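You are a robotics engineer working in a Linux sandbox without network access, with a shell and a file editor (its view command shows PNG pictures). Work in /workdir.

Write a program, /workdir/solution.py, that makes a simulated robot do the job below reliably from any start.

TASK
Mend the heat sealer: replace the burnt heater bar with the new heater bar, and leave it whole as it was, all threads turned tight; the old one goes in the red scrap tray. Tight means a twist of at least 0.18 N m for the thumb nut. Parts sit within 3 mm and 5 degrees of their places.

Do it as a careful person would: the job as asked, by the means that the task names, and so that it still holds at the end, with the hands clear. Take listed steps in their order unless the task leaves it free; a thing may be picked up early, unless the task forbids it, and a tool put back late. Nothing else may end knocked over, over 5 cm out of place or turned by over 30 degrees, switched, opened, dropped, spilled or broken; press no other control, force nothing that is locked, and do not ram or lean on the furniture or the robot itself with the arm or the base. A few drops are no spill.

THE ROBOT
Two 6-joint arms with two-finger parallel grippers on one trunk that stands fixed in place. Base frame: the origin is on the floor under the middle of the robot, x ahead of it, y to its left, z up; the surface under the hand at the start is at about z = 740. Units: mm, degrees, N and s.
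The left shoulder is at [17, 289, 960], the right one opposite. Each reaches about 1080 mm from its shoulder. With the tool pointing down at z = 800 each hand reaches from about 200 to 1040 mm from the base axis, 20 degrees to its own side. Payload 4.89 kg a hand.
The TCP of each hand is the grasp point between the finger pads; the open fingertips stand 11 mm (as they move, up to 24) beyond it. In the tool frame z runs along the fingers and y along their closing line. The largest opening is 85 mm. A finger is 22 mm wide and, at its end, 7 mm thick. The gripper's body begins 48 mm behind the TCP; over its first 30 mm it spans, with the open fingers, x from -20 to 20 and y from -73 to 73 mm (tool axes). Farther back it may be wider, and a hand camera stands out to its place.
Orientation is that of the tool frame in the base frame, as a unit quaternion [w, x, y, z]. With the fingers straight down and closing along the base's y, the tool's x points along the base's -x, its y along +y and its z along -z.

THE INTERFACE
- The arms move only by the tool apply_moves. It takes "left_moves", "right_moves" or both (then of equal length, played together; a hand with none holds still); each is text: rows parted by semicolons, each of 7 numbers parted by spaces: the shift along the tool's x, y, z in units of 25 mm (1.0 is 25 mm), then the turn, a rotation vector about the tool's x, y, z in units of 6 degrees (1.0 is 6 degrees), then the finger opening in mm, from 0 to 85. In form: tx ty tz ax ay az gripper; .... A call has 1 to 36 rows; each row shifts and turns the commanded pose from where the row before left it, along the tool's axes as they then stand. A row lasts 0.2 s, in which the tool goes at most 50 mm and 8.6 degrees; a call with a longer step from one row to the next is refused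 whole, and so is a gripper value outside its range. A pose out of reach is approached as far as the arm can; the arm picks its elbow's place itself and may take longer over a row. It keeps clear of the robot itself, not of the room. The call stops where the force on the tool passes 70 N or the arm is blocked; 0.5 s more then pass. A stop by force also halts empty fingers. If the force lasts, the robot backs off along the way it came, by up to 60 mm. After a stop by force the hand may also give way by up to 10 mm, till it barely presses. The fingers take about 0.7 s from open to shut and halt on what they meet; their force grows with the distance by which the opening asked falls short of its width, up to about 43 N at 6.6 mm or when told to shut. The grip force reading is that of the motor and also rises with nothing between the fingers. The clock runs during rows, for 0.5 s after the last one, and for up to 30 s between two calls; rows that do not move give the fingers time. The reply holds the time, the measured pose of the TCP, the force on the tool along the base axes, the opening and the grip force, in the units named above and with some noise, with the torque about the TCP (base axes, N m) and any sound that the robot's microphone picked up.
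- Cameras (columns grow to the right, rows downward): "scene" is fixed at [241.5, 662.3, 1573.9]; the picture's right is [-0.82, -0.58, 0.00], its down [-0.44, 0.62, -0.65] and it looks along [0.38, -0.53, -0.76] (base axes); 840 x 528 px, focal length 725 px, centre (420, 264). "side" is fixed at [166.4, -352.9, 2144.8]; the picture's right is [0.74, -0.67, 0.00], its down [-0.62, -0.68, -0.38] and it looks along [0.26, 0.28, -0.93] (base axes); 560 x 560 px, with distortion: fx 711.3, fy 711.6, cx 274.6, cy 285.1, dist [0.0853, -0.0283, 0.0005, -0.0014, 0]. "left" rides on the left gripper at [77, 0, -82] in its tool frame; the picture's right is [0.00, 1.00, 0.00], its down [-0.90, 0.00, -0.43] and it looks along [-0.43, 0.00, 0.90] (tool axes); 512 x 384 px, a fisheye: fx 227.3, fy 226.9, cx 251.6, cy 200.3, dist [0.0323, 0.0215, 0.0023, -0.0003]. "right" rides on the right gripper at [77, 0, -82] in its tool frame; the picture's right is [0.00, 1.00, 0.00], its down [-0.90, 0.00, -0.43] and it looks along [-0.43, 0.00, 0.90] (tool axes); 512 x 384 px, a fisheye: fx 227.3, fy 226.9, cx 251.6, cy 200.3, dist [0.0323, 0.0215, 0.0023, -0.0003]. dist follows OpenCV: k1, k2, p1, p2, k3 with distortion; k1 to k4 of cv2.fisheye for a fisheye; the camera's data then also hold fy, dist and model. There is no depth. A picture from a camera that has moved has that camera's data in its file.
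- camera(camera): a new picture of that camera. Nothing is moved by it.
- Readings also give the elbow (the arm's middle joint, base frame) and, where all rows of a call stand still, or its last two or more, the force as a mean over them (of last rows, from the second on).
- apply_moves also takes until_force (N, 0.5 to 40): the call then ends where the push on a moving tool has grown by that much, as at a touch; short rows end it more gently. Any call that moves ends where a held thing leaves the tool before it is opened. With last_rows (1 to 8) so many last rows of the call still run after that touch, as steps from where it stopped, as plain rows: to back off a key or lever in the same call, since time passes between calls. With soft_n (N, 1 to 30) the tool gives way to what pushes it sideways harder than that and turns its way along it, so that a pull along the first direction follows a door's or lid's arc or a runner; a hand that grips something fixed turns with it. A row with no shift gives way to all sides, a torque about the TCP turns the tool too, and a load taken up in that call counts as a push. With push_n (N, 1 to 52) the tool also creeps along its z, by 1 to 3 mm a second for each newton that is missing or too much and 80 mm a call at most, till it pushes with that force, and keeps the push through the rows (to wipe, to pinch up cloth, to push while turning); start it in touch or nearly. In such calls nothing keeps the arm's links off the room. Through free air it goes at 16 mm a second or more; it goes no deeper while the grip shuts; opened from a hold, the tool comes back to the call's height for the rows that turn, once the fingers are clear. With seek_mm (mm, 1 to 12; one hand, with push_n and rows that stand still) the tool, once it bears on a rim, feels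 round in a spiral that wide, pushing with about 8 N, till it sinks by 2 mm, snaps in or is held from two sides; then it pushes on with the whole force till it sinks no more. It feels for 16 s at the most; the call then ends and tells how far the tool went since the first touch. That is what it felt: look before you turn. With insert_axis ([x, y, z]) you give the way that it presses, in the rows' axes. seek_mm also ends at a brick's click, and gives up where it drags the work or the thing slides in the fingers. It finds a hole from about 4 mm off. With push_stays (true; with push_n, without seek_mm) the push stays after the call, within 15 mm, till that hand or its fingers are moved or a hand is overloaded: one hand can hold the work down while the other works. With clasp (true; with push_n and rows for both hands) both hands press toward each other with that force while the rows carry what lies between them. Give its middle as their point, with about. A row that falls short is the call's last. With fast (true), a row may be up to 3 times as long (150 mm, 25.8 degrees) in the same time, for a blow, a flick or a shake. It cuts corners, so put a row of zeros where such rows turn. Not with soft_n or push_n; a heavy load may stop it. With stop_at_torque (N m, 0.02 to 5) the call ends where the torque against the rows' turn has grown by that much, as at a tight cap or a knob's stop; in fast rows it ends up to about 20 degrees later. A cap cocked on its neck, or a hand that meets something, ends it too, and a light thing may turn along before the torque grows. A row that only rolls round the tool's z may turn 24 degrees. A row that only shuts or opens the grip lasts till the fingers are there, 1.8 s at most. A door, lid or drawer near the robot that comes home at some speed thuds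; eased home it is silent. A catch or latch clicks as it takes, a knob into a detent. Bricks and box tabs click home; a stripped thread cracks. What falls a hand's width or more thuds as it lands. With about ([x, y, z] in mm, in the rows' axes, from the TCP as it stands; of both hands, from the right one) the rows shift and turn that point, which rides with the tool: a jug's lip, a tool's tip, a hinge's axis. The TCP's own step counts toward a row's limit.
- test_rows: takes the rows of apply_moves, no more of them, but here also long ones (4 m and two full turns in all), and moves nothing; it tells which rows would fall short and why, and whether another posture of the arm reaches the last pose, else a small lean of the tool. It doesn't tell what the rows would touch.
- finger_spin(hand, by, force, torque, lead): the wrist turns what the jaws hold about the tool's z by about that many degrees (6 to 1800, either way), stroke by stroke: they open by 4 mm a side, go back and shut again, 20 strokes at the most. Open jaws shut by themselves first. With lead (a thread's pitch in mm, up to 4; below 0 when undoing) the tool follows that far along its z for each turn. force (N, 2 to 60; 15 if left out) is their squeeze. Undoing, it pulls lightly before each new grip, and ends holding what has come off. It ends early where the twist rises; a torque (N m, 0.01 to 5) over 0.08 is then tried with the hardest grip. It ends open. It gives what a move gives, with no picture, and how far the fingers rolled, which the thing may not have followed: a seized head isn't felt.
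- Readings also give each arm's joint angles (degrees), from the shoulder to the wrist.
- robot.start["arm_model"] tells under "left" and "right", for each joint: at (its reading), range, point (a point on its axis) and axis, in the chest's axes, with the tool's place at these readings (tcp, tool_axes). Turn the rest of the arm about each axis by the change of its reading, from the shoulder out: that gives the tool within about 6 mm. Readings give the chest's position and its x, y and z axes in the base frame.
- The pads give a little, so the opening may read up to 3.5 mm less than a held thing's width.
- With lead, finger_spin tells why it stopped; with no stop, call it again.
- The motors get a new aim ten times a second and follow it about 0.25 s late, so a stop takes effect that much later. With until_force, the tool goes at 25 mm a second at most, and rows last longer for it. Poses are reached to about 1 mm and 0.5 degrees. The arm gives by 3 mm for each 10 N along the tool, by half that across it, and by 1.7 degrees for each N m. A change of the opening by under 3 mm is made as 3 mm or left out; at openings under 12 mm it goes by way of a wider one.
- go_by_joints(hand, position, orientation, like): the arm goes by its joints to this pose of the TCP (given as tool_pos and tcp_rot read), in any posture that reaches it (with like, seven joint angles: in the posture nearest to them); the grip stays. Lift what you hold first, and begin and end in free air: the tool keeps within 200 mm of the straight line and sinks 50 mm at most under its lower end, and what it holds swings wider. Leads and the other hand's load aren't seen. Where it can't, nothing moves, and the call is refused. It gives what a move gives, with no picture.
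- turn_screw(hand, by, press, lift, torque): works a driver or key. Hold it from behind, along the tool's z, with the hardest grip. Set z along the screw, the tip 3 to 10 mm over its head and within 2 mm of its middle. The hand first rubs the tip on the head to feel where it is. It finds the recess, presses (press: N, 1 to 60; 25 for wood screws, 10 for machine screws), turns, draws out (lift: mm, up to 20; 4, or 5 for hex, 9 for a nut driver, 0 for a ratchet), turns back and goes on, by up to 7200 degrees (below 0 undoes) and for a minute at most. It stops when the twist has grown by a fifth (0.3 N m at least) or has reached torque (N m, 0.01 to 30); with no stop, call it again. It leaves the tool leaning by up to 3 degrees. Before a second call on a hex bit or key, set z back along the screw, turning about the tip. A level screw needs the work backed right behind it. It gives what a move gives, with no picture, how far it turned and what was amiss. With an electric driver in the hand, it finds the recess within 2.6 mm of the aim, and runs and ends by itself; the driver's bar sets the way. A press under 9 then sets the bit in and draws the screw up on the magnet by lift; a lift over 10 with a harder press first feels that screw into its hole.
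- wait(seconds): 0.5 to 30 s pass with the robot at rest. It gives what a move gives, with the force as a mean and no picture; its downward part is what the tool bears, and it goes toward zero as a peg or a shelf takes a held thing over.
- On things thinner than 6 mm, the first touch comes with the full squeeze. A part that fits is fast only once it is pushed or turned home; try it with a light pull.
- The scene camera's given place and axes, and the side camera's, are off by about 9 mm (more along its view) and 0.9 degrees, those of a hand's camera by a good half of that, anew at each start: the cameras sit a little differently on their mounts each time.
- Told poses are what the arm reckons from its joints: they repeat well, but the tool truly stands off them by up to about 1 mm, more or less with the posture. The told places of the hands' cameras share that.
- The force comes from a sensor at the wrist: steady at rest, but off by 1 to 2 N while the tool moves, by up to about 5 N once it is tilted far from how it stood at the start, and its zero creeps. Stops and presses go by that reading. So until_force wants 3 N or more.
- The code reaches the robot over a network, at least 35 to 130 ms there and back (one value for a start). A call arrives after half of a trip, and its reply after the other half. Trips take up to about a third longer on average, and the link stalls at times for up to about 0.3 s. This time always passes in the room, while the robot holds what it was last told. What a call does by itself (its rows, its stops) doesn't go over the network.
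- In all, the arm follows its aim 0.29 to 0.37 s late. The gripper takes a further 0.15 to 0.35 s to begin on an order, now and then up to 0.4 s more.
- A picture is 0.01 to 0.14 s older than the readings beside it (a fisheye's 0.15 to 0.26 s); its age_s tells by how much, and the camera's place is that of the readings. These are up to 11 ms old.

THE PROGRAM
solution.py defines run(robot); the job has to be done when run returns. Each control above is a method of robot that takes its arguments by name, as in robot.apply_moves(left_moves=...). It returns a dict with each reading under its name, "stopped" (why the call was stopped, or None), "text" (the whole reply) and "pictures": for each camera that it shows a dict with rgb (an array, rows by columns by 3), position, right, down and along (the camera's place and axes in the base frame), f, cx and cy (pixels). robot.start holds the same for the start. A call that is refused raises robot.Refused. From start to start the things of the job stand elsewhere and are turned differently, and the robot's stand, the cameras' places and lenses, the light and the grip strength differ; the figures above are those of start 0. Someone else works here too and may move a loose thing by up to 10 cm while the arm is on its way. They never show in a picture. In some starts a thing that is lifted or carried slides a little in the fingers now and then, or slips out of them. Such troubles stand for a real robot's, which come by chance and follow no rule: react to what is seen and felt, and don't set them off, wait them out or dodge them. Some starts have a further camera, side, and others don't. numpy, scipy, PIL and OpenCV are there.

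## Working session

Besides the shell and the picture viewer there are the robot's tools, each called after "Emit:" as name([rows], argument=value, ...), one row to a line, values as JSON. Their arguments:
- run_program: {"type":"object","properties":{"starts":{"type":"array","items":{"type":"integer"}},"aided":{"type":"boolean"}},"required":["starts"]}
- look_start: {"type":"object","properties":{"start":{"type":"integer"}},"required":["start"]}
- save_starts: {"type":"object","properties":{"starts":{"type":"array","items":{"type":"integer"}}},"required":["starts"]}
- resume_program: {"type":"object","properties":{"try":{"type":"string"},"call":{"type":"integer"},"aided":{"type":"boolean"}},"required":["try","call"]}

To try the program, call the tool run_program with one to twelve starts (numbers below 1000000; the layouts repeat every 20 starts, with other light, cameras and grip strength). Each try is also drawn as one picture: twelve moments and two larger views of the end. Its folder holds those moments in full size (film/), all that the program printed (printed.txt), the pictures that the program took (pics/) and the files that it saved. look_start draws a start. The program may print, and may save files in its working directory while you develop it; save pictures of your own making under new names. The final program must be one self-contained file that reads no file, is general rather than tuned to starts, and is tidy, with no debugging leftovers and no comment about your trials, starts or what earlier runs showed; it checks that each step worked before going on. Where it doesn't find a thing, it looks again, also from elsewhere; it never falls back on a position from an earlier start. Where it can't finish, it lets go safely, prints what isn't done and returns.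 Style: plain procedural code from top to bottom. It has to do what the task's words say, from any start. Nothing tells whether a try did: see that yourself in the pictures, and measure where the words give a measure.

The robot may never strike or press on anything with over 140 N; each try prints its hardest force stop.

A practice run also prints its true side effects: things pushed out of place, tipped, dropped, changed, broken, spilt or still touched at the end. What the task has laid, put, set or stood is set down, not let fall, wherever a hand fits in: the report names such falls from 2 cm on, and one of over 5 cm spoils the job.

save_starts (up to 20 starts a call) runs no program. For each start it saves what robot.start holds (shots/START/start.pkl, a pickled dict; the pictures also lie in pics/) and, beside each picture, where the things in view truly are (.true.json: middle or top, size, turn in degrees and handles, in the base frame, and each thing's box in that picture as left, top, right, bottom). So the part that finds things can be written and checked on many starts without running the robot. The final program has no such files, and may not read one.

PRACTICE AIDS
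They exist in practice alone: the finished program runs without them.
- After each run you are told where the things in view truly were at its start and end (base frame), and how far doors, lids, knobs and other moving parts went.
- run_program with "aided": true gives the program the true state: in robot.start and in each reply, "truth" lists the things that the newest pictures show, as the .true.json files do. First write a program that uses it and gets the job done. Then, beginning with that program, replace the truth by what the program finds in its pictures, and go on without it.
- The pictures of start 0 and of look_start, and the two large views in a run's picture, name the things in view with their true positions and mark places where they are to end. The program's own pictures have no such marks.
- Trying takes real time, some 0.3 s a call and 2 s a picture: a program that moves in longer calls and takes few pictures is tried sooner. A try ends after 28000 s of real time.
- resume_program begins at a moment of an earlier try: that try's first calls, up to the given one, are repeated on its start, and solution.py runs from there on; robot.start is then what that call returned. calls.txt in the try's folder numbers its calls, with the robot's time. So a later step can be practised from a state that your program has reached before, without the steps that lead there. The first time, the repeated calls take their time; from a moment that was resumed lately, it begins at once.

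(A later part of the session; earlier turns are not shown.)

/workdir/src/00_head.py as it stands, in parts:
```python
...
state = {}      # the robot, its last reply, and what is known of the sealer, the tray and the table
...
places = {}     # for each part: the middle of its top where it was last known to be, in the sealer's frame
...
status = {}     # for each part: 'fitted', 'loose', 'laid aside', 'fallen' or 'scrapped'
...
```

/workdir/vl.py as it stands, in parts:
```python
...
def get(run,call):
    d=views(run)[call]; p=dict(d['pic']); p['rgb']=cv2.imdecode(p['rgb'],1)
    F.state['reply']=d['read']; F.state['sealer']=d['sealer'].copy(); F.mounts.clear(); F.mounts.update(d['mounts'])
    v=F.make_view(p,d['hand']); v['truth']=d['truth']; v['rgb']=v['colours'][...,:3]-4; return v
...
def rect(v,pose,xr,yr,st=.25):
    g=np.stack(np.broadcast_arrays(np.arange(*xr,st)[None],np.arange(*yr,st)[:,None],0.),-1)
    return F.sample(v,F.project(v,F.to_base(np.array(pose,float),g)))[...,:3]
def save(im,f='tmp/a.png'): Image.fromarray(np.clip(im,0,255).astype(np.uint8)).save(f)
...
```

Emit:
run_program(starts=[1,2,6,7,8,10,11,13], aided=true)

```text
start 1: the program ran to its end; ended at 1138 s after 544 calls; force stops 0; side effects: none; picture: runs/017_start1/film.png
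truly, at the start (base frame, mm): new heater bar middle [596.0, -235.0, 746.0], turned -63.0 degrees; jaw cover middle [530.0, -50.0, 803.0], turned -90.0 degrees; thumb nut middle [445.0, -50.0, 818.0], turned -90.0 degrees; thumb nut middle [615.0, -50.0, 818.0], turned -90.0 degrees; red scrap tray top [540.0, 210.0, 744.0], turned -90.0 degrees; red scrap tray middle [540.0, 210.0, 755.0], turned -90.0 degrees; heat sealer arm middle [776.0, -50.0, 986.0], turned to 120.0 degrees (shut 0.0, open 120.0); leaflet middle [907.0, 340.0, 873.0], turned -97.0 degrees; returned heat sealer middle [558.0, -50.0, 801.0], turned -90.0 degrees
truly, at the end (base frame, mm): new heater bar middle [535.0, -155.0, 746.0], turned -91.0 degrees; jaw cover middle [523.0, -181.0, 751.0], turned -92.0 degrees; thumb nut middle [533.0, -106.0, 748.0], turned -84.0 degrees; thumb nut middle [529.0, -104.0, 768.0], turned -47.0 degrees; burnt heater bar middle [545.0, 211.0, 750.0], turned -90.0 degrees; red scrap tray top [540.0, 210.0, 744.0], turned -90.0 degrees; red scrap tray middle [540.0, 210.0, 755.0], turned -90.0 degrees; heat sealer arm middle [776.0, -50.0, 986.0], turned to 120.0 degrees (shut 0.0, open 120.0); returned heat sealer middle [557.0, -50.0, 801.0], turned -90.0 degrees
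truly, parts that move: heat sealer arm turns from 0 (shut) to 120 (open) degrees: 120 at the start, 120 to 120 on the way, 120 at the end
cover k4 (-6 -74 -49) t0 y0 h13 drag (-6 -106 -49) t0 hit0 w23>23
cover k4 (-13 -62 -49) t0 y-1 h13 drag (-11 -106 -49) t0 hit0 w23>23
cover k5 (-15 -66 -49) t180 y1 h13 drag (-15 -106 -49) t180 hit0 w23>23
cover k5 (-5 -59 -49) t180 y2 h13 drag (-4 -77 -45) t90 drag (-4 -106 -45) t90 hit0 w13>13
burnt k0 (-8 12 22) t57 y0 h20 hit0 w18>18
burnt k0 (-5 12 6) t0 y0 h12 hit0 w16>16
new b k3 (5 -72 -50) t0 y0 h12 drag (4 -106 -50) t0 hit1 w0 (4 -106 -50) t0 hit1 w0 (4 -106 -50) t0
near  k2 (3 -68 -48) t180 y87 h17 hit0 w26>26
near  k2 (2 -58 -48) t0 y6 h17
far n k3 (-67 -67 -45) t42 y-52 h35 hit0 w27>27
far nut LOST
time 1137.7 calls 544

start 2: the program ran to its end; ended at 990 s after 487 calls; force stops 0; side effects: none; picture: runs/017_start2/film.png
truly, at the start (base frame, mm): new heater bar middle [602.0, -211.0, 746.0], turned 28.0 degrees; jaw cover middle [530.0, -50.0, 803.0], turned -90.0 degrees; thumb nut middle [445.0, -50.0, 818.0], turned -90.0 degrees; thumb nut middle [615.0, -50.0, 818.0], turned -90.0 degrees; red scrap tray top [540.0, 210.0, 744.0], turned -90.0 degrees; heat sealer arm middle [776.0, -50.0, 986.0], turned to 120.0 degrees (shut 0.0, open 120.0); red scrap tray middle [540.0, 210.0, 755.0], turned -90.0 degrees; returned heat sealer middle [557.0, -50.0, 801.0], turned -90.0 degrees; leaflet middle [872.0, 338.0, 873.0], turned -109.0 degrees
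truly, at the end (base frame, mm): new heater bar middle [533.0, -208.0, 746.0], turned -94.0 degrees; jaw cover middle [461.0, -234.0, 747.0], turned -94.0 degrees; thumb nut middle [526.0, -147.0, 748.0], turned 33.0 degrees; thumb nut middle [1046.0, -128.0, 753.0], turned -4.0 degrees; burnt heater bar middle [543.0, 211.0, 750.0], turned 86.0 degrees; red scrap tray top [540.0, 210.0, 744.0], turned -90.0 degrees
truly, parts that move: heat sealer arm turns from 0 (shut) to 120 (open) degrees: 120 at the start, 120 to 120 on the way, 120 at the end
cover k8 (-8 1 20) t0 y0 h13 hit0 w23>23
cover k8 (-8 0 20) t0 y0 h13 hit0 w23>23
cover k7 (-10 -56 -49) t0 y1 h13 drag (-10 -104 -49) t0 hit0 w23>23
cover k3 (2 -92 -49) t0 y0 h13 drag (3 -105 -49) t0 hit0 w23>23
burnt k1 (5 108 -50) t0 y10 h12 hit0 w16>16
burnt k0 (-8 28 16) t174 y-1 h32 hit0 w16>16
new b k5 (3 -157 -50) t180 y-4 h12 hit1 w0 (3 -157 -50) t180 hit1 w0 (3 -157 -50) t180 hit1 w0 (3 -157 -50) t180
near  k3 (-49 -174 -34) t180 y10 h17 hit0 w25>25
near  k2 (-4 -96 -48) t180 y-57 h17
! the far nut was not found
time 989.6 calls 487

start 6: the program ran to its end; ended at 1165 s after 561 calls; force stops 0; side effects: none; picture: runs/017_start6/film.png
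truly, at the start (base frame, mm): new heater bar middle [552.0, -104.0, 746.0], turned 35.0 degrees; jaw cover middle [530.0, 50.0, 803.0], turned -90.0 degrees; thumb nut middle [445.0, 50.0, 818.0], turned -90.0 degrees; thumb nut middle [615.0, 50.0, 818.0], turned -90.0 degrees; red scrap tray top [540.0, 310.0, 744.0], turned -90.0 degrees; heat sealer arm middle [776.0, 50.0, 986.0], turned to 120.0 degrees (shut 0.0, open 120.0); returned heat sealer middle [558.0, 50.0, 801.0], turned -90.0 degrees; red scrap tray middle [540.0, 310.0, 755.0], turned -90.0 degrees; leaflet middle [868.0, 410.0, 873.0], turned -99.0 degrees
truly, at the end (base frame, mm): new heater bar middle [520.0, -35.0, 746.0], turned -89.0 degrees; jaw cover middle [457.0, -181.0, 751.0], turned 91.0 degrees; thumb nut middle [540.0, -87.0, 748.0], turned 95.0 degrees; thumb nut middle [545.0, -33.0, 760.0], turned 26.0 degrees; burnt heater bar middle [518.0, 65.0, 804.0], turned -169.0 degrees; red scrap tray top [540.0, 310.0, 744.0], turned -90.0 degrees; returned heat sealer middle [557.0, 50.0, 801.0], turned -90.0 degrees; heat sealer arm middle [776.0, 50.0, 986.0], turned to 120.0 degrees (shut 0.0, open 120.0); red scrap tray middle [540.0, 310.0, 755.0], turned -90.0 degrees
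truly, parts that move: heat sealer arm turns from 0 (shut) to 120 (open) degrees: 120 at the start, 120 to 120 on the way, 120 at the end
cover k5 (-1 -56 -45) t90 y14 h23 drag (-1 -106 -45) t90 hit0 w13>13
cover k3 (-13 -95 -49) t0 y-1 h13 hit0 w23>23
cover k7 (-8 1 20) t14 y0 h19 hit0 w23>23
cover k8 (-7 4 16) t39 y0 h25 hit0 w20 stuck (-8 16 20) t134 hit0 w26>26
burnt k2 (-3 71 -50) t0 y-1 h12 drag (-1 104 -50) t0 hit0 w16>16
burnt k0 (-7 20 8) t90 y-65 h16 hit1 w0 (-8 19 8) t90 hit1 w0 (-10 18 8) t90 hit1 w0 (-12 17 8) t90
new b k5 (7 -95 -48) t90 y-12 h16 hit1 w12>12
new b k5 (-9 -48 -48) t90 y82 h16 drag
near  k2 (16 -112 -48) t0 y-90 h17 hit0 w26>26
near  k3 (11 -136 -48) t180 y5 h17
far n k2 (-84 -193 -48) t180 y9 h17 hit0 w26>26
far n k3 (16 -82 -36) t180 y-64 h17
time 1165.2 calls 561

start 7: the program ran to its end; ended at 888 s after 439 calls; force stops 0; side effects: repair bar old was dropped, not set down; picture: runs/017_start7/film.png
truly, at the start (base frame, mm): new heater bar middle [510.0, -278.0, 746.0], turned -174.0 degrees; jaw cover middle [580.0, -50.0, 803.0], turned -90.0 degrees; thumb nut middle [495.0, -50.0, 818.0], turned -90.0 degrees; thumb nut middle [665.0, -50.0, 818.0], turned -90.0 degrees; red scrap tray top [590.0, 210.0, 744.0], turned -90.0 degrees; red scrap tray middle [590.0, 210.0, 755.0], turned -90.0 degrees; returned heat sealer middle [607.0, -50.0, 801.0], turned -90.0 degrees; heat sealer arm middle [826.0, -50.0, 986.0], turned to 120.0 degrees (shut 0.0, open 120.0)
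truly, at the end (base frame, mm): new heater bar middle [572.0, -77.0, 802.0], turned 92.0 degrees; jaw cover middle [571.0, -155.0, 747.0], turned 92.0 degrees; thumb nut middle [593.0, -250.0, 751.0], turned -102.0 degrees; thumb nut middle [595.0, -156.0, 756.0], turned -14.0 degrees; burnt heater bar middle [573.0, 43.0, 746.0], turned 87.0 degrees; red scrap tray top [590.0, 210.0, 744.0], turned -90.0 degrees; returned heat sealer middle [608.0, -50.0, 801.0], turned -90.0 degrees; heat sealer arm middle [826.0, -50.0, 986.0], turned to 120.0 degrees (shut 0.0, open 120.0); red scrap tray middle [590.0, 210.0, 755.0], turned -90.0 degrees
truly, parts that move: heat sealer arm turns from 0 (shut) to 120 (open) degrees: 120 at the start, 120 to 120 on the way, 120 at the end
cover k4 (10 -70 -49) t0 y-1 h13 drag (10 -106 -49) t0 hit0 w23>23
cover k4 (-18 -65 -49) t0 y0 h13 drag (-17 -104 -49) t0 hit0 w23>23
cover k6 (-9 -30 7) t0 y0 h13 hit1 w0 (-9 -79 -49) t180 drag
burnt bar LOST
new bar LOST
near nut LOST
far n k2 (-4 -77 -48) t0 y89 h17 hit0 w26>26
far n k1 (14 -107 -40) t0 y76 h17
time 887.8 calls 439

start 8: the program ran to its end; ended at 1070 s after 527 calls; force stops 0; side effects: none; picture: runs/017_start8/film.png
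truly, at the start (base frame, mm): new heater bar middle [478.0, -194.0, 746.0], turned 102.0 degrees; jaw cover middle [530.0, 0.0, 803.0], turned -90.0 degrees; thumb nut middle [445.0, 0.0, 818.0], turned -90.0 degrees; thumb nut middle [615.0, 0.0, 818.0], turned -90.0 degrees; red scrap tray top [540.0, 260.0, 744.0], turned -90.0 degrees; heat sealer arm middle [776.0, 0.0, 986.0], turned to 120.0 degrees (shut 0.0, open 120.0); red scrap tray middle [540.0, 260.0, 755.0], turned -90.0 degrees; returned heat sealer middle [558.0, 0.0, 801.0], turned -90.0 degrees; leaflet middle [834.0, 428.0, 873.0], turned -90.0 degrees
truly, at the end (base frame, mm): new heater bar middle [516.0, -10.0, 804.0], turned -6.0 degrees; jaw cover middle [483.0, -115.0, 747.0], turned -89.0 degrees; thumb nut middle [540.0, -56.0, 755.0], turned -113.0 degrees; thumb nut middle [546.0, -116.0, 764.0], turned 86.0 degrees; burnt heater bar middle [543.0, 263.0, 750.0], turned -90.0 degrees; red scrap tray top [540.0, 260.0, 744.0], turned -90.0 degrees; returned heat sealer middle [557.0, 0.0, 801.0], turned -90.0 degrees; heat sealer arm middle [776.0, 0.0, 986.0], turned to 120.0 degrees (shut 0.0, open 120.0); red scrap tray middle [540.0, 260.0, 755.0], turned -90.0 degrees
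truly, parts that move: heat sealer arm turns from 0 (shut) to 120 (open) degrees: 120 at the start, 120 to 120 on the way, 120 at the end
cover k3 (-10 -79 -49) t0 y0 h13 drag (-11 -105 -49) t0 hit0 w23>23
cover k8 (-9 0 20) t0 y0 h13 hit0 w23>23
cover k8 (-8 0 20) t0 y0 h13 hit0 w23>23
cover k3 (11 -94 -49) t0 y0 h13 hit1 w23>23
burnt k3 (-1 83 -50) t0 y-1 h12 drag (1 105 -50) t0 hit0 w16>16
burnt k2 (-2 74 -50) t0 y2 h12 drag (1 104 -50) t0 hit0 w16>16
new b k8 (-9 -9 8) t90 y62 h16 hit1 w0 (-9 -10 8) t90 hit1 w0 (-9 -10 8) t90 hit1 w0 (-14 -10 8) t90
near  k1 (-22 -262 -48) t180 y-87 h17 hit0 w26>26
near  k3 (10 -56 -41) t123 y-23 h36
far n k3 (19 -136 -45) t29 y89 h29 hit1 w26>26
far n k2 (16 -116 -32) t43 y-4 h36
time 1069.8 calls 527

start 10: the program ran to its end; ended at 1040 s after 540 calls; force stops 0; side effects: none; picture: runs/017_start10/film.png
truly, at the start (base frame, mm): new heater bar middle [502.0, -167.0, 746.0], turned 153.0 degrees; jaw cover middle [430.0, 50.0, 803.0], turned -90.0 degrees; thumb nut middle [345.0, 50.0, 818.0], turned -90.0 degrees; thumb nut middle [515.0, 50.0, 818.0], turned -90.0 degrees; red scrap tray top [440.0, 310.0, 744.0], turned -90.0 degrees; heat sealer arm middle [676.0, 50.0, 986.0], turned to 120.0 degrees (shut 0.0, open 120.0); leaflet middle [726.0, 441.0, 873.0], turned -75.0 degrees; returned heat sealer middle [458.0, 50.0, 801.0], turned -90.0 degrees; red scrap tray middle [440.0, 310.0, 755.0], turned -90.0 degrees; taped carton middle [850.0, -500.0, 810.0], turned -93.0 degrees
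truly, at the end (base frame, mm): new heater bar middle [422.0, 85.0, 802.0], turned -92.0 degrees; jaw cover middle [424.0, -13.0, 751.0], turned -12.0 degrees; thumb nut middle [347.0, 216.0, 748.0], turned -86.0 degrees; thumb nut middle [409.0, 242.0, 753.0], turned 129.0 degrees; burnt heater bar middle [424.0, 59.0, 804.0], turned -152.0 degrees; red scrap tray top [440.0, 310.0, 744.0], turned -90.0 degrees; red scrap tray middle [440.0, 310.0, 755.0], turned -90.0 degrees
truly, parts that move: heat sealer arm turns from 0 (shut) to 120 (open) degrees: 120 at the start, 120 to 120 on the way, 120 at the end
cover k4 (-20 -72 -49) t0 y1 h13 drag (-19 -106 -49) t0 hit0 w23>23
cover k6 (-6 -22 7) t0 y0 h13 hit1 w0 (-6 -19 7) t0 hit1 w0 (-6 -34 7) t0 hit1 w0 (-6 -63 -45) t90
burnt k2 (-0 79 -50) t0 y6 h12 drag (-0 106 -50) t0 hit0 w16>16
burnt k0 (-7 9 8) t90 y55 h16 hit1 w0 (-7 8 8) t90 hit1 w0 (-7 8 8) t90 hit1 w0 (-6 9 8) t90
new b k8 (-9 35 6) t180 y-2 h12 hit1 w0 (-9 35 6) t180 hit1 w0 (-9 35 6) t180 hit1 w0 (-9 35 6) t180
! the near nut was not reached
! the far nut was not found
time 1040.3 calls 540

start 11: the program ran to its end; ended at 699 s after 353 calls; force stops 0; side effects: none; picture: runs/017_start11/film.png
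truly, at the start (base frame, mm): new heater bar middle [473.0, -235.0, 746.0], turned -167.0 degrees; jaw cover middle [530.0, 0.0, 803.0], turned -90.0 degrees; thumb nut middle [445.0, 0.0, 818.0], turned -90.0 degrees; thumb nut middle [615.0, 0.0, 818.0], turned -90.0 degrees; burnt heater bar middle [530.0, 0.0, 802.0], turned -90.0 degrees; red scrap tray top [540.0, 260.0, 744.0], turned -90.0 degrees; leaflet middle [866.0, 252.0, 873.0], turned -89.0 degrees; heat sealer arm middle [776.0, 0.0, 986.0], turned to 120.0 degrees (shut 0.0, open 120.0); red scrap tray middle [540.0, 260.0, 755.0], turned -90.0 degrees; returned heat sealer middle [558.0, 0.0, 801.0], turned -90.0 degrees
truly, at the end (base frame, mm): 
truly, parts that move: heat sealer arm turns from 0 (shut) to 120 (open) degrees: 120 at the start, 120 to 120 on the way, 120 at the end
! the cover slipped out of the fingers
! the fingers did not close on the burnt bar
new b k8 (-9 -27 6) t180 y1 h12 hit1 w0 (-9 -27 6) t180 hit1 w0 (-9 -27 6) t180 hit1 w0 (-9 -27 6) t180
near  k3 (9 -58 -48) t180 y83 h17 drag
far nut LOST
time 699.4 calls 353

start 13: the program ran to its end; ended at 1177 s after 579 calls; force stops 0; side effects: none; picture: runs/017_start13/film.png
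truly, at the start (base frame, mm): new heater bar middle [569.0, -225.0, 746.0], turned -171.0 degrees; jaw cover middle [580.0, 0.0, 803.0], turned -90.0 degrees; thumb nut middle [495.0, 0.0, 818.0], turned -90.0 degrees; thumb nut middle [665.0, 0.0, 818.0], turned -90.0 degrees; red scrap tray top [590.0, 260.0, 744.0], turned -90.0 degrees; red scrap tray middle [590.0, 260.0, 755.0], turned -90.0 degrees; heat sealer arm middle [826.0, 0.0, 986.0], turned to 120.0 degrees (shut 0.0, open 120.0); returned heat sealer middle [608.0, 0.0, 801.0], turned -90.0 degrees; leaflet middle [879.0, 381.0, 873.0], turned -89.0 degrees
truly, at the end (base frame, mm): 
truly, parts that move: heat sealer arm turns from 0 (shut) to 120 (open) degrees: 120 at the start, 120 to 120 on the way, 120 at the end
cover k3 (17 -90 -49) t0 y-1 h13 drag (17 -106 -49) t0 hit0 w23>23
cover k5 (2 -104 -49) t0 y4 h13 hit0 w23>23
cover k4 (-10 -61 -49) t0 y1 h13 drag (-9 -105 -49) t0 hit1 w0 (-9 -117 -49) t0 hit1 w0 (-9 -112 -49) t0
burnt k3 (-0 84 -50) t0 y4 h12 drag (-0 106 -50) t0 hit0 w16>16
burnt k0 (-7 11 22) t21 y0 h17 hit0 w19>19
new b k8 (-8 10 22) t59 y0 h20 hit0 w12>12
new b k5 (-18 -90 -39) t164 y-19 h33 hit1 w17>16
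new b k4 (7 -70 -50) t180 y1 h12 drag (8 -104 -50) t180 hit1 w0 (8 -103 -50) t180 hit1 w0 (8 -103 -50) t180
near  k2 (-21 -58 -43) t90 y-10 h36 drag (-23 -69 -43) t90 hit0 w17>17
near  k3 (20 -57 -43) t90 y-16 h28
far n k2 (-2 -56 -48) t180 y41 h17 drag
time 1176.5 calls 579
```

```bash
cd /workdir; for s in 7 11; do n=$(grep -n ">> drag_clear" runs/017_start$s/log.txt | tail -1 | cut -d: -f1); [ $s = 7 ] && n=$(grep -n ">> drag_clear" runs/017_start$s/log.txt | sed -n 3p | cut -d: -f1); sed -n "$n,+14p" runs/017_start$s/log.txt | cut -c1-175; echo; done; cat runs/017_start7/printed.txt | head -3; tail -3 runs/017_start13/log.txt | cut -c1-200; grep -A12 ">> drag_clear" runs/017_start10/log.txt | head -9 | cut -c1-175
```

```text
[272 t567] >> drag_clear (right, cover, [ 571. -128.  753.  182.    0.])
[273 t570] r n2  [522.7, -49.0, 956.1] e [ 0.1 -0.1  0. ] yaw0.3 F [-0.3, 0.4, -0.3] T [-0.06, -0.04, 0.02] w 0.0  
[274 t575] r n21  [572.5, -127.7, 801.5] e [ 1.5  0.3 -0.3] yaw90.6 F [0.4, 0.6, 1.0] T [-0.09, 0.05, 0.03] w 0.0  
[275 t578] r n17 {'until_force': 4} [572.7, -127.7, 777.3] e [0.2 0.  8.5] yaw90.6 F [0.2, 0.9, 0.7] T [-0.12, -0.01, 0.03] w 0.0 stopped in row 16 (right hand): the force on 
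[276 t581] r n10 {'push_n': 7} [573.0, -154.9, 777.2] e [ 0.1  1.3 -0.1] yaw90.6 F [-0.6, 2.9, 7.1] T [0.07, -0.05, 0.02] w 0.0  
[277 t582] r n3  [573.1, -155.2, 803.7] e [ 0.1 -0.3 -3.5] yaw90.6 F [-0.9, -0.4, -0.5] T [0.05, -0.12, 0.01] w 0.0  
[277 t582]    note (cover, loose, [ 571.15 -156.47  753.  ]) -> None
[277 t582]    drag_clear  -> None
[278 t584] r n2  [573.1, -155.2, 803.7] e [0. 0. 0.] yaw90.6 F [-0.8, -0.2, -0.3] T [0.03, -0.11, 0.02] w 85.2  
[279 t589] r n21  [610.6, -156.4, 956.2] e [-0.6 -0.1  0.2] yaw0.3 F [-0.6, -0.9, -0.4] T [0.13, -0.08, 0.02] w 85.2  
[280 t589] camera right []
[281 t592] r n8  [611.1, -256.5, 956.8] e [-0.6 -0.2  0.8] yaw0.3 F [-0.6, 0.9, -0.1] T [-0.12, -0.07, 0.02] w 85.2  
[282 t592] camera right []
[283 t594] r n11  [611.0, -55.7, 955.4] e [ 0.4  0.6 -0.6] yaw0.3 F [0.0, -0.5, 0.0] T [0.06, -0.01, 0.03] w 85.2  
[284 t594] camera right []

[309 t619] >> drag_clear (right, near nut, [539. -59. 757. 263.   0.])
[310 t621] r n2  [539.2, -59.2, 847.5] e [ 0.1 -0.1 -0.3] yaw89.8 F [-0.2, 0.3, 0.1] T [-0.07, -0.01, 0.01] w 0.0  
[311 t623] r n7  [539.3, -62.1, 805.7] e [ 0.3 -0.4 -0.1] yaw89.8 F [-0.1, 0.2, 0.0] T [-0.03, 0.02, 0.01] w 0.0  
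[312 t627] r n17 {'until_force': 4} [539.2, -61.9, 780.9] e [ 0.1 -0.1  8.1] yaw89.8 F [0.1, 0.4, 0.2] T [-0.04, -0.01, 0.01] w 0.0 stopped in row 15 (right hand): the force o
[313 t630] r n14 {'push_n': 7} [539.9, -110.7, 780.8] e [ 0.8 -0.1 -0.1] yaw89.8 F [-1.2, 2.2, 7.6] T [0.05, 0.14, -0.01] w 0.0  
[314 t632] r n3  [539.3, -111.1, 808.3] e [-0.6 -0.4 -2.5] yaw89.8 F [0.1, 0.1, -0.4] T [-0.05, 0.05, 0.01] w 0.0  
[314 t632]    note (near nut, loose, [ 538.92 -107.72  757.  ]) -> None
[314 t632]    drag_clear  -> None
[315 t634] r n2  [539.4, -111.1, 808.3] e [0.1 0.  0. ] yaw89.8 F [0.1, 0.0, -0.2] T [-0.03, 0.05, 0.01] w 85.2  
[316 t638] r n21  [578.1, -108.0, 956.2] e [-0.8 -0.2  0.1] yaw-0.1 F [-0.2, 0.2, -0.3] T [-0.05, 0.0, -0.01] w 85.2  
[317 t638] camera right []
[318 t641] r n8  [578.9, -207.0, 956.2] e [0.1 0.8 0.1] yaw-0.1 F [0.3, 0.6, -0.4] T [-0.09, 0.07, 0.0] w 85.2  
[319 t641] camera right []
[320 t644] r n11  [579.1, -8.4, 955.9] e [ 0.  -0.6 -0.2] yaw-0.1 F [0.2, -0.1, -0.4] T [0.02, 0.02, -0.03] w 85.2  
[321 t644] camera right []

cover k4 (10 -70 -49) t0 y-1 h13 drag (10 -106 -49) t0 hit0 w23>23
cover k4 (-18 -65 -49) t0 y0 h13 drag (-17 -104 -49) t0 hit0 w23>23
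cover k6 (-9 -30 7) t0 y0 h13 hit1 w0 (-9 -79 -49) t180 drag
[578 t1176] r n10  [598.8, 170.2, 1016.1] e [-0.1 -0.3  0. ] yaw0.1 F [0.4, -0.3, 0.2] T [0.07, 0.08, 0.01] w 84.9  
[579 t1176] camera right []
[579 t1176]    note (far nut, loose, [577. -56. 748.]) -> None
[191 t402] >> drag_clear (right, cover, [410. -22. 753.   1.   0.])
[192 t404] r n2  [369.3, 27.8, 955.9] e [0.1 0.  0. ] yaw0.5 F [-0.1, 0.7, 0.0] T [-0.07, -0.01, 0.01] w 0.0  
[193 t409] r n21  [410.5, -21.9, 802.8] e [0.5 0.1 1. ] yaw89.7 F [0.0, 0.6, 0.2] T [-0.08, 0.0, 0.01] w 0.0  
[194 t412] r n17 {'until_force': 4} [410.8, -21.3, 777.3] e [0.3 0.6 8.5] yaw89.7 F [0.4, 0.4, 0.8] T [-0.03, 0.02, 0.01] w 0.0 stopped in row 15 (right hand): the force on th
[195 t415] r n11 {'push_n': 7} [411.4, -55.5, 777.2] e [ 0.6  0.5 -0.1] yaw89.7 F [0.3, 3.3, 7.2] T [-0.02, 0.05, -0.01] w 0.0  
[196 t416] r n3  [410.7, -56.3, 805.2] e [-0.7 -0.8 -2. ] yaw89.6 F [0.3, 0.2, -0.2] T [-0.02, 0.04, -0.03] w 0.0  
[196 t416]    note (cover, loose, [410.02 -56.69 753.  ]) -> None
[196 t416]    drag_clear  -> None
[197 t418] r n2  [410.7, -56.3, 805.2] e [0. 0. 0.] yaw89.6 F [-0.1, 0.5, -0.4] T [-0.06, -0.03, -0.04] w 85.1  
```

View /workdir/runs/017_start11/film.png

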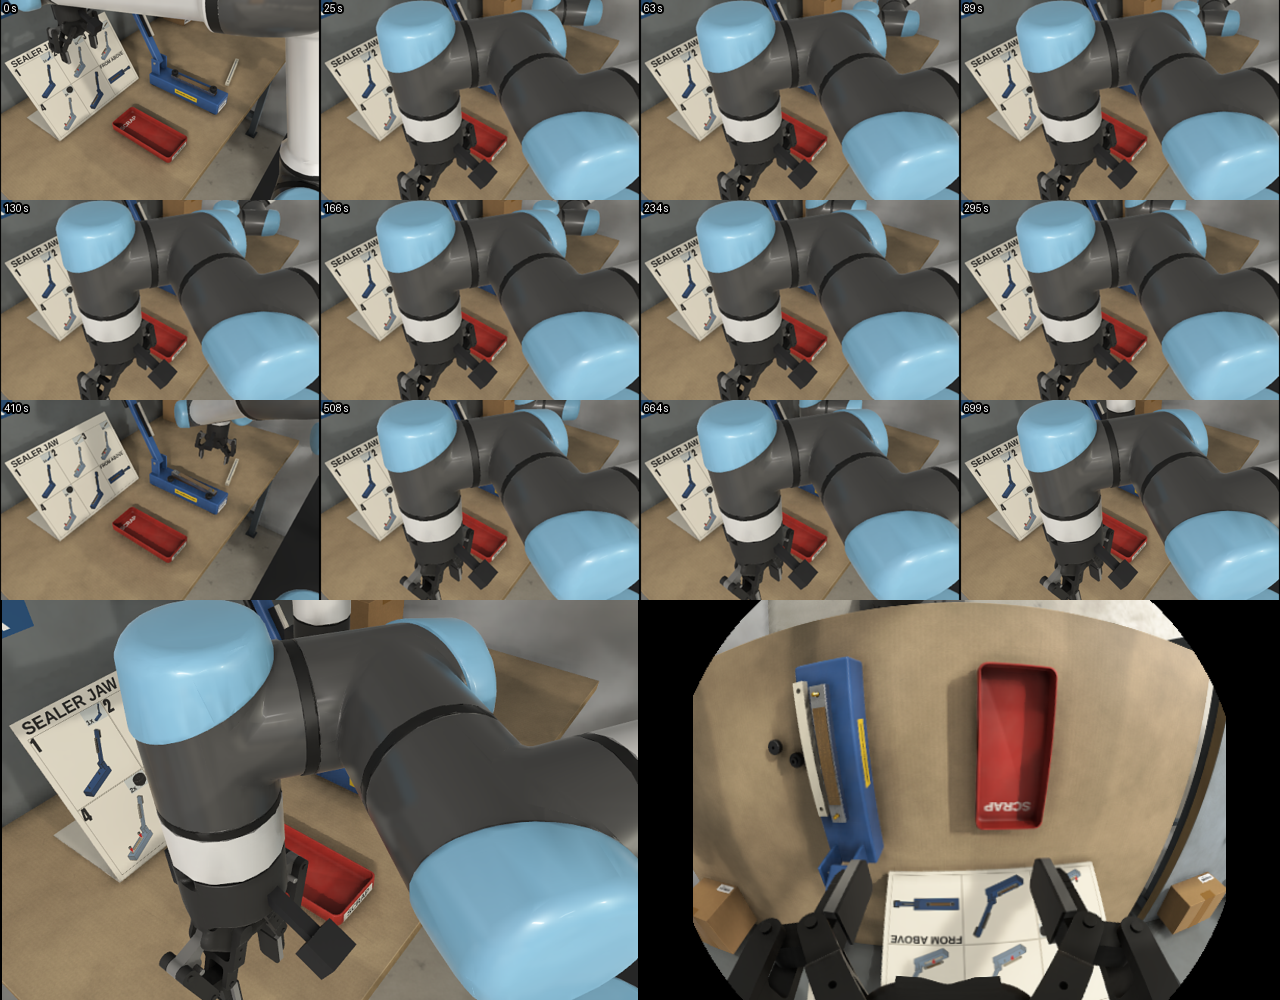

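```bash
cd /workdir; cat > cases.py <<'E'
from vl import *
import glob
def cases(pattern='017_*'):
    out=[]
    for r in sorted(glob.glob('runs/'+pattern)):
        for i,c in enumerate(pickle.load(open(r+'/cases.pkl','rb'))):
            c['run']=r[5:]; c['id']=r.split('start')[1]+'.%d'%i; out.append(c)
    return out
def load(c,calls=None):
    V=[get(c['run'],k) for k in (calls or c['calls'])]
    F.places.clear(); F.places.update({k:(v if len(v)==5 else np.r_[v,0,0]) if getattr(F,'POSE5',0) else v for k,v in c['places'].items()}); F.status.clear(); F.status.update(c['status'])
    F.state.pop('tray',None)
    if c['tray'] is not None: F.state['tray']=c['tray']
    return V
E
cat > t19.py <<'E'
from cases import *
C=[c for c in cases() if c['truth'] and c['part'] not in F.NUTS and (c['truth']['tilt']>5 or c['truth']['centre'][2]>790)]
seen=set(); ims=[]
for c in C:
    t=c['truth']; key=(c['run'],c['part'],t['tilt']//10,tuple(np.round(np.array(t['centre'])/15)))
    if key in seen: continue
    seen.add(key); V=load(c,c['calls'][:1])[0]
    im=rect(V,[*t['centre'],0,0],(-140,140),(-50,50),.8).copy()
    ims.append(cv2.putText(im,f"{c['id']} {c['part'][:3]} t{t['tilt']} z{t['centre'][2]:.0f}",(3,12),0,.45,(255,255,0),1))
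print(len(ims)); ims+=[ims[0]*0]*(-len(ims)%4)
save(np.vstack([np.hstack(ims[i:i+4]) for i in range(0,len(ims),4)]))
E
python3 t19.py
```

```text
35
```

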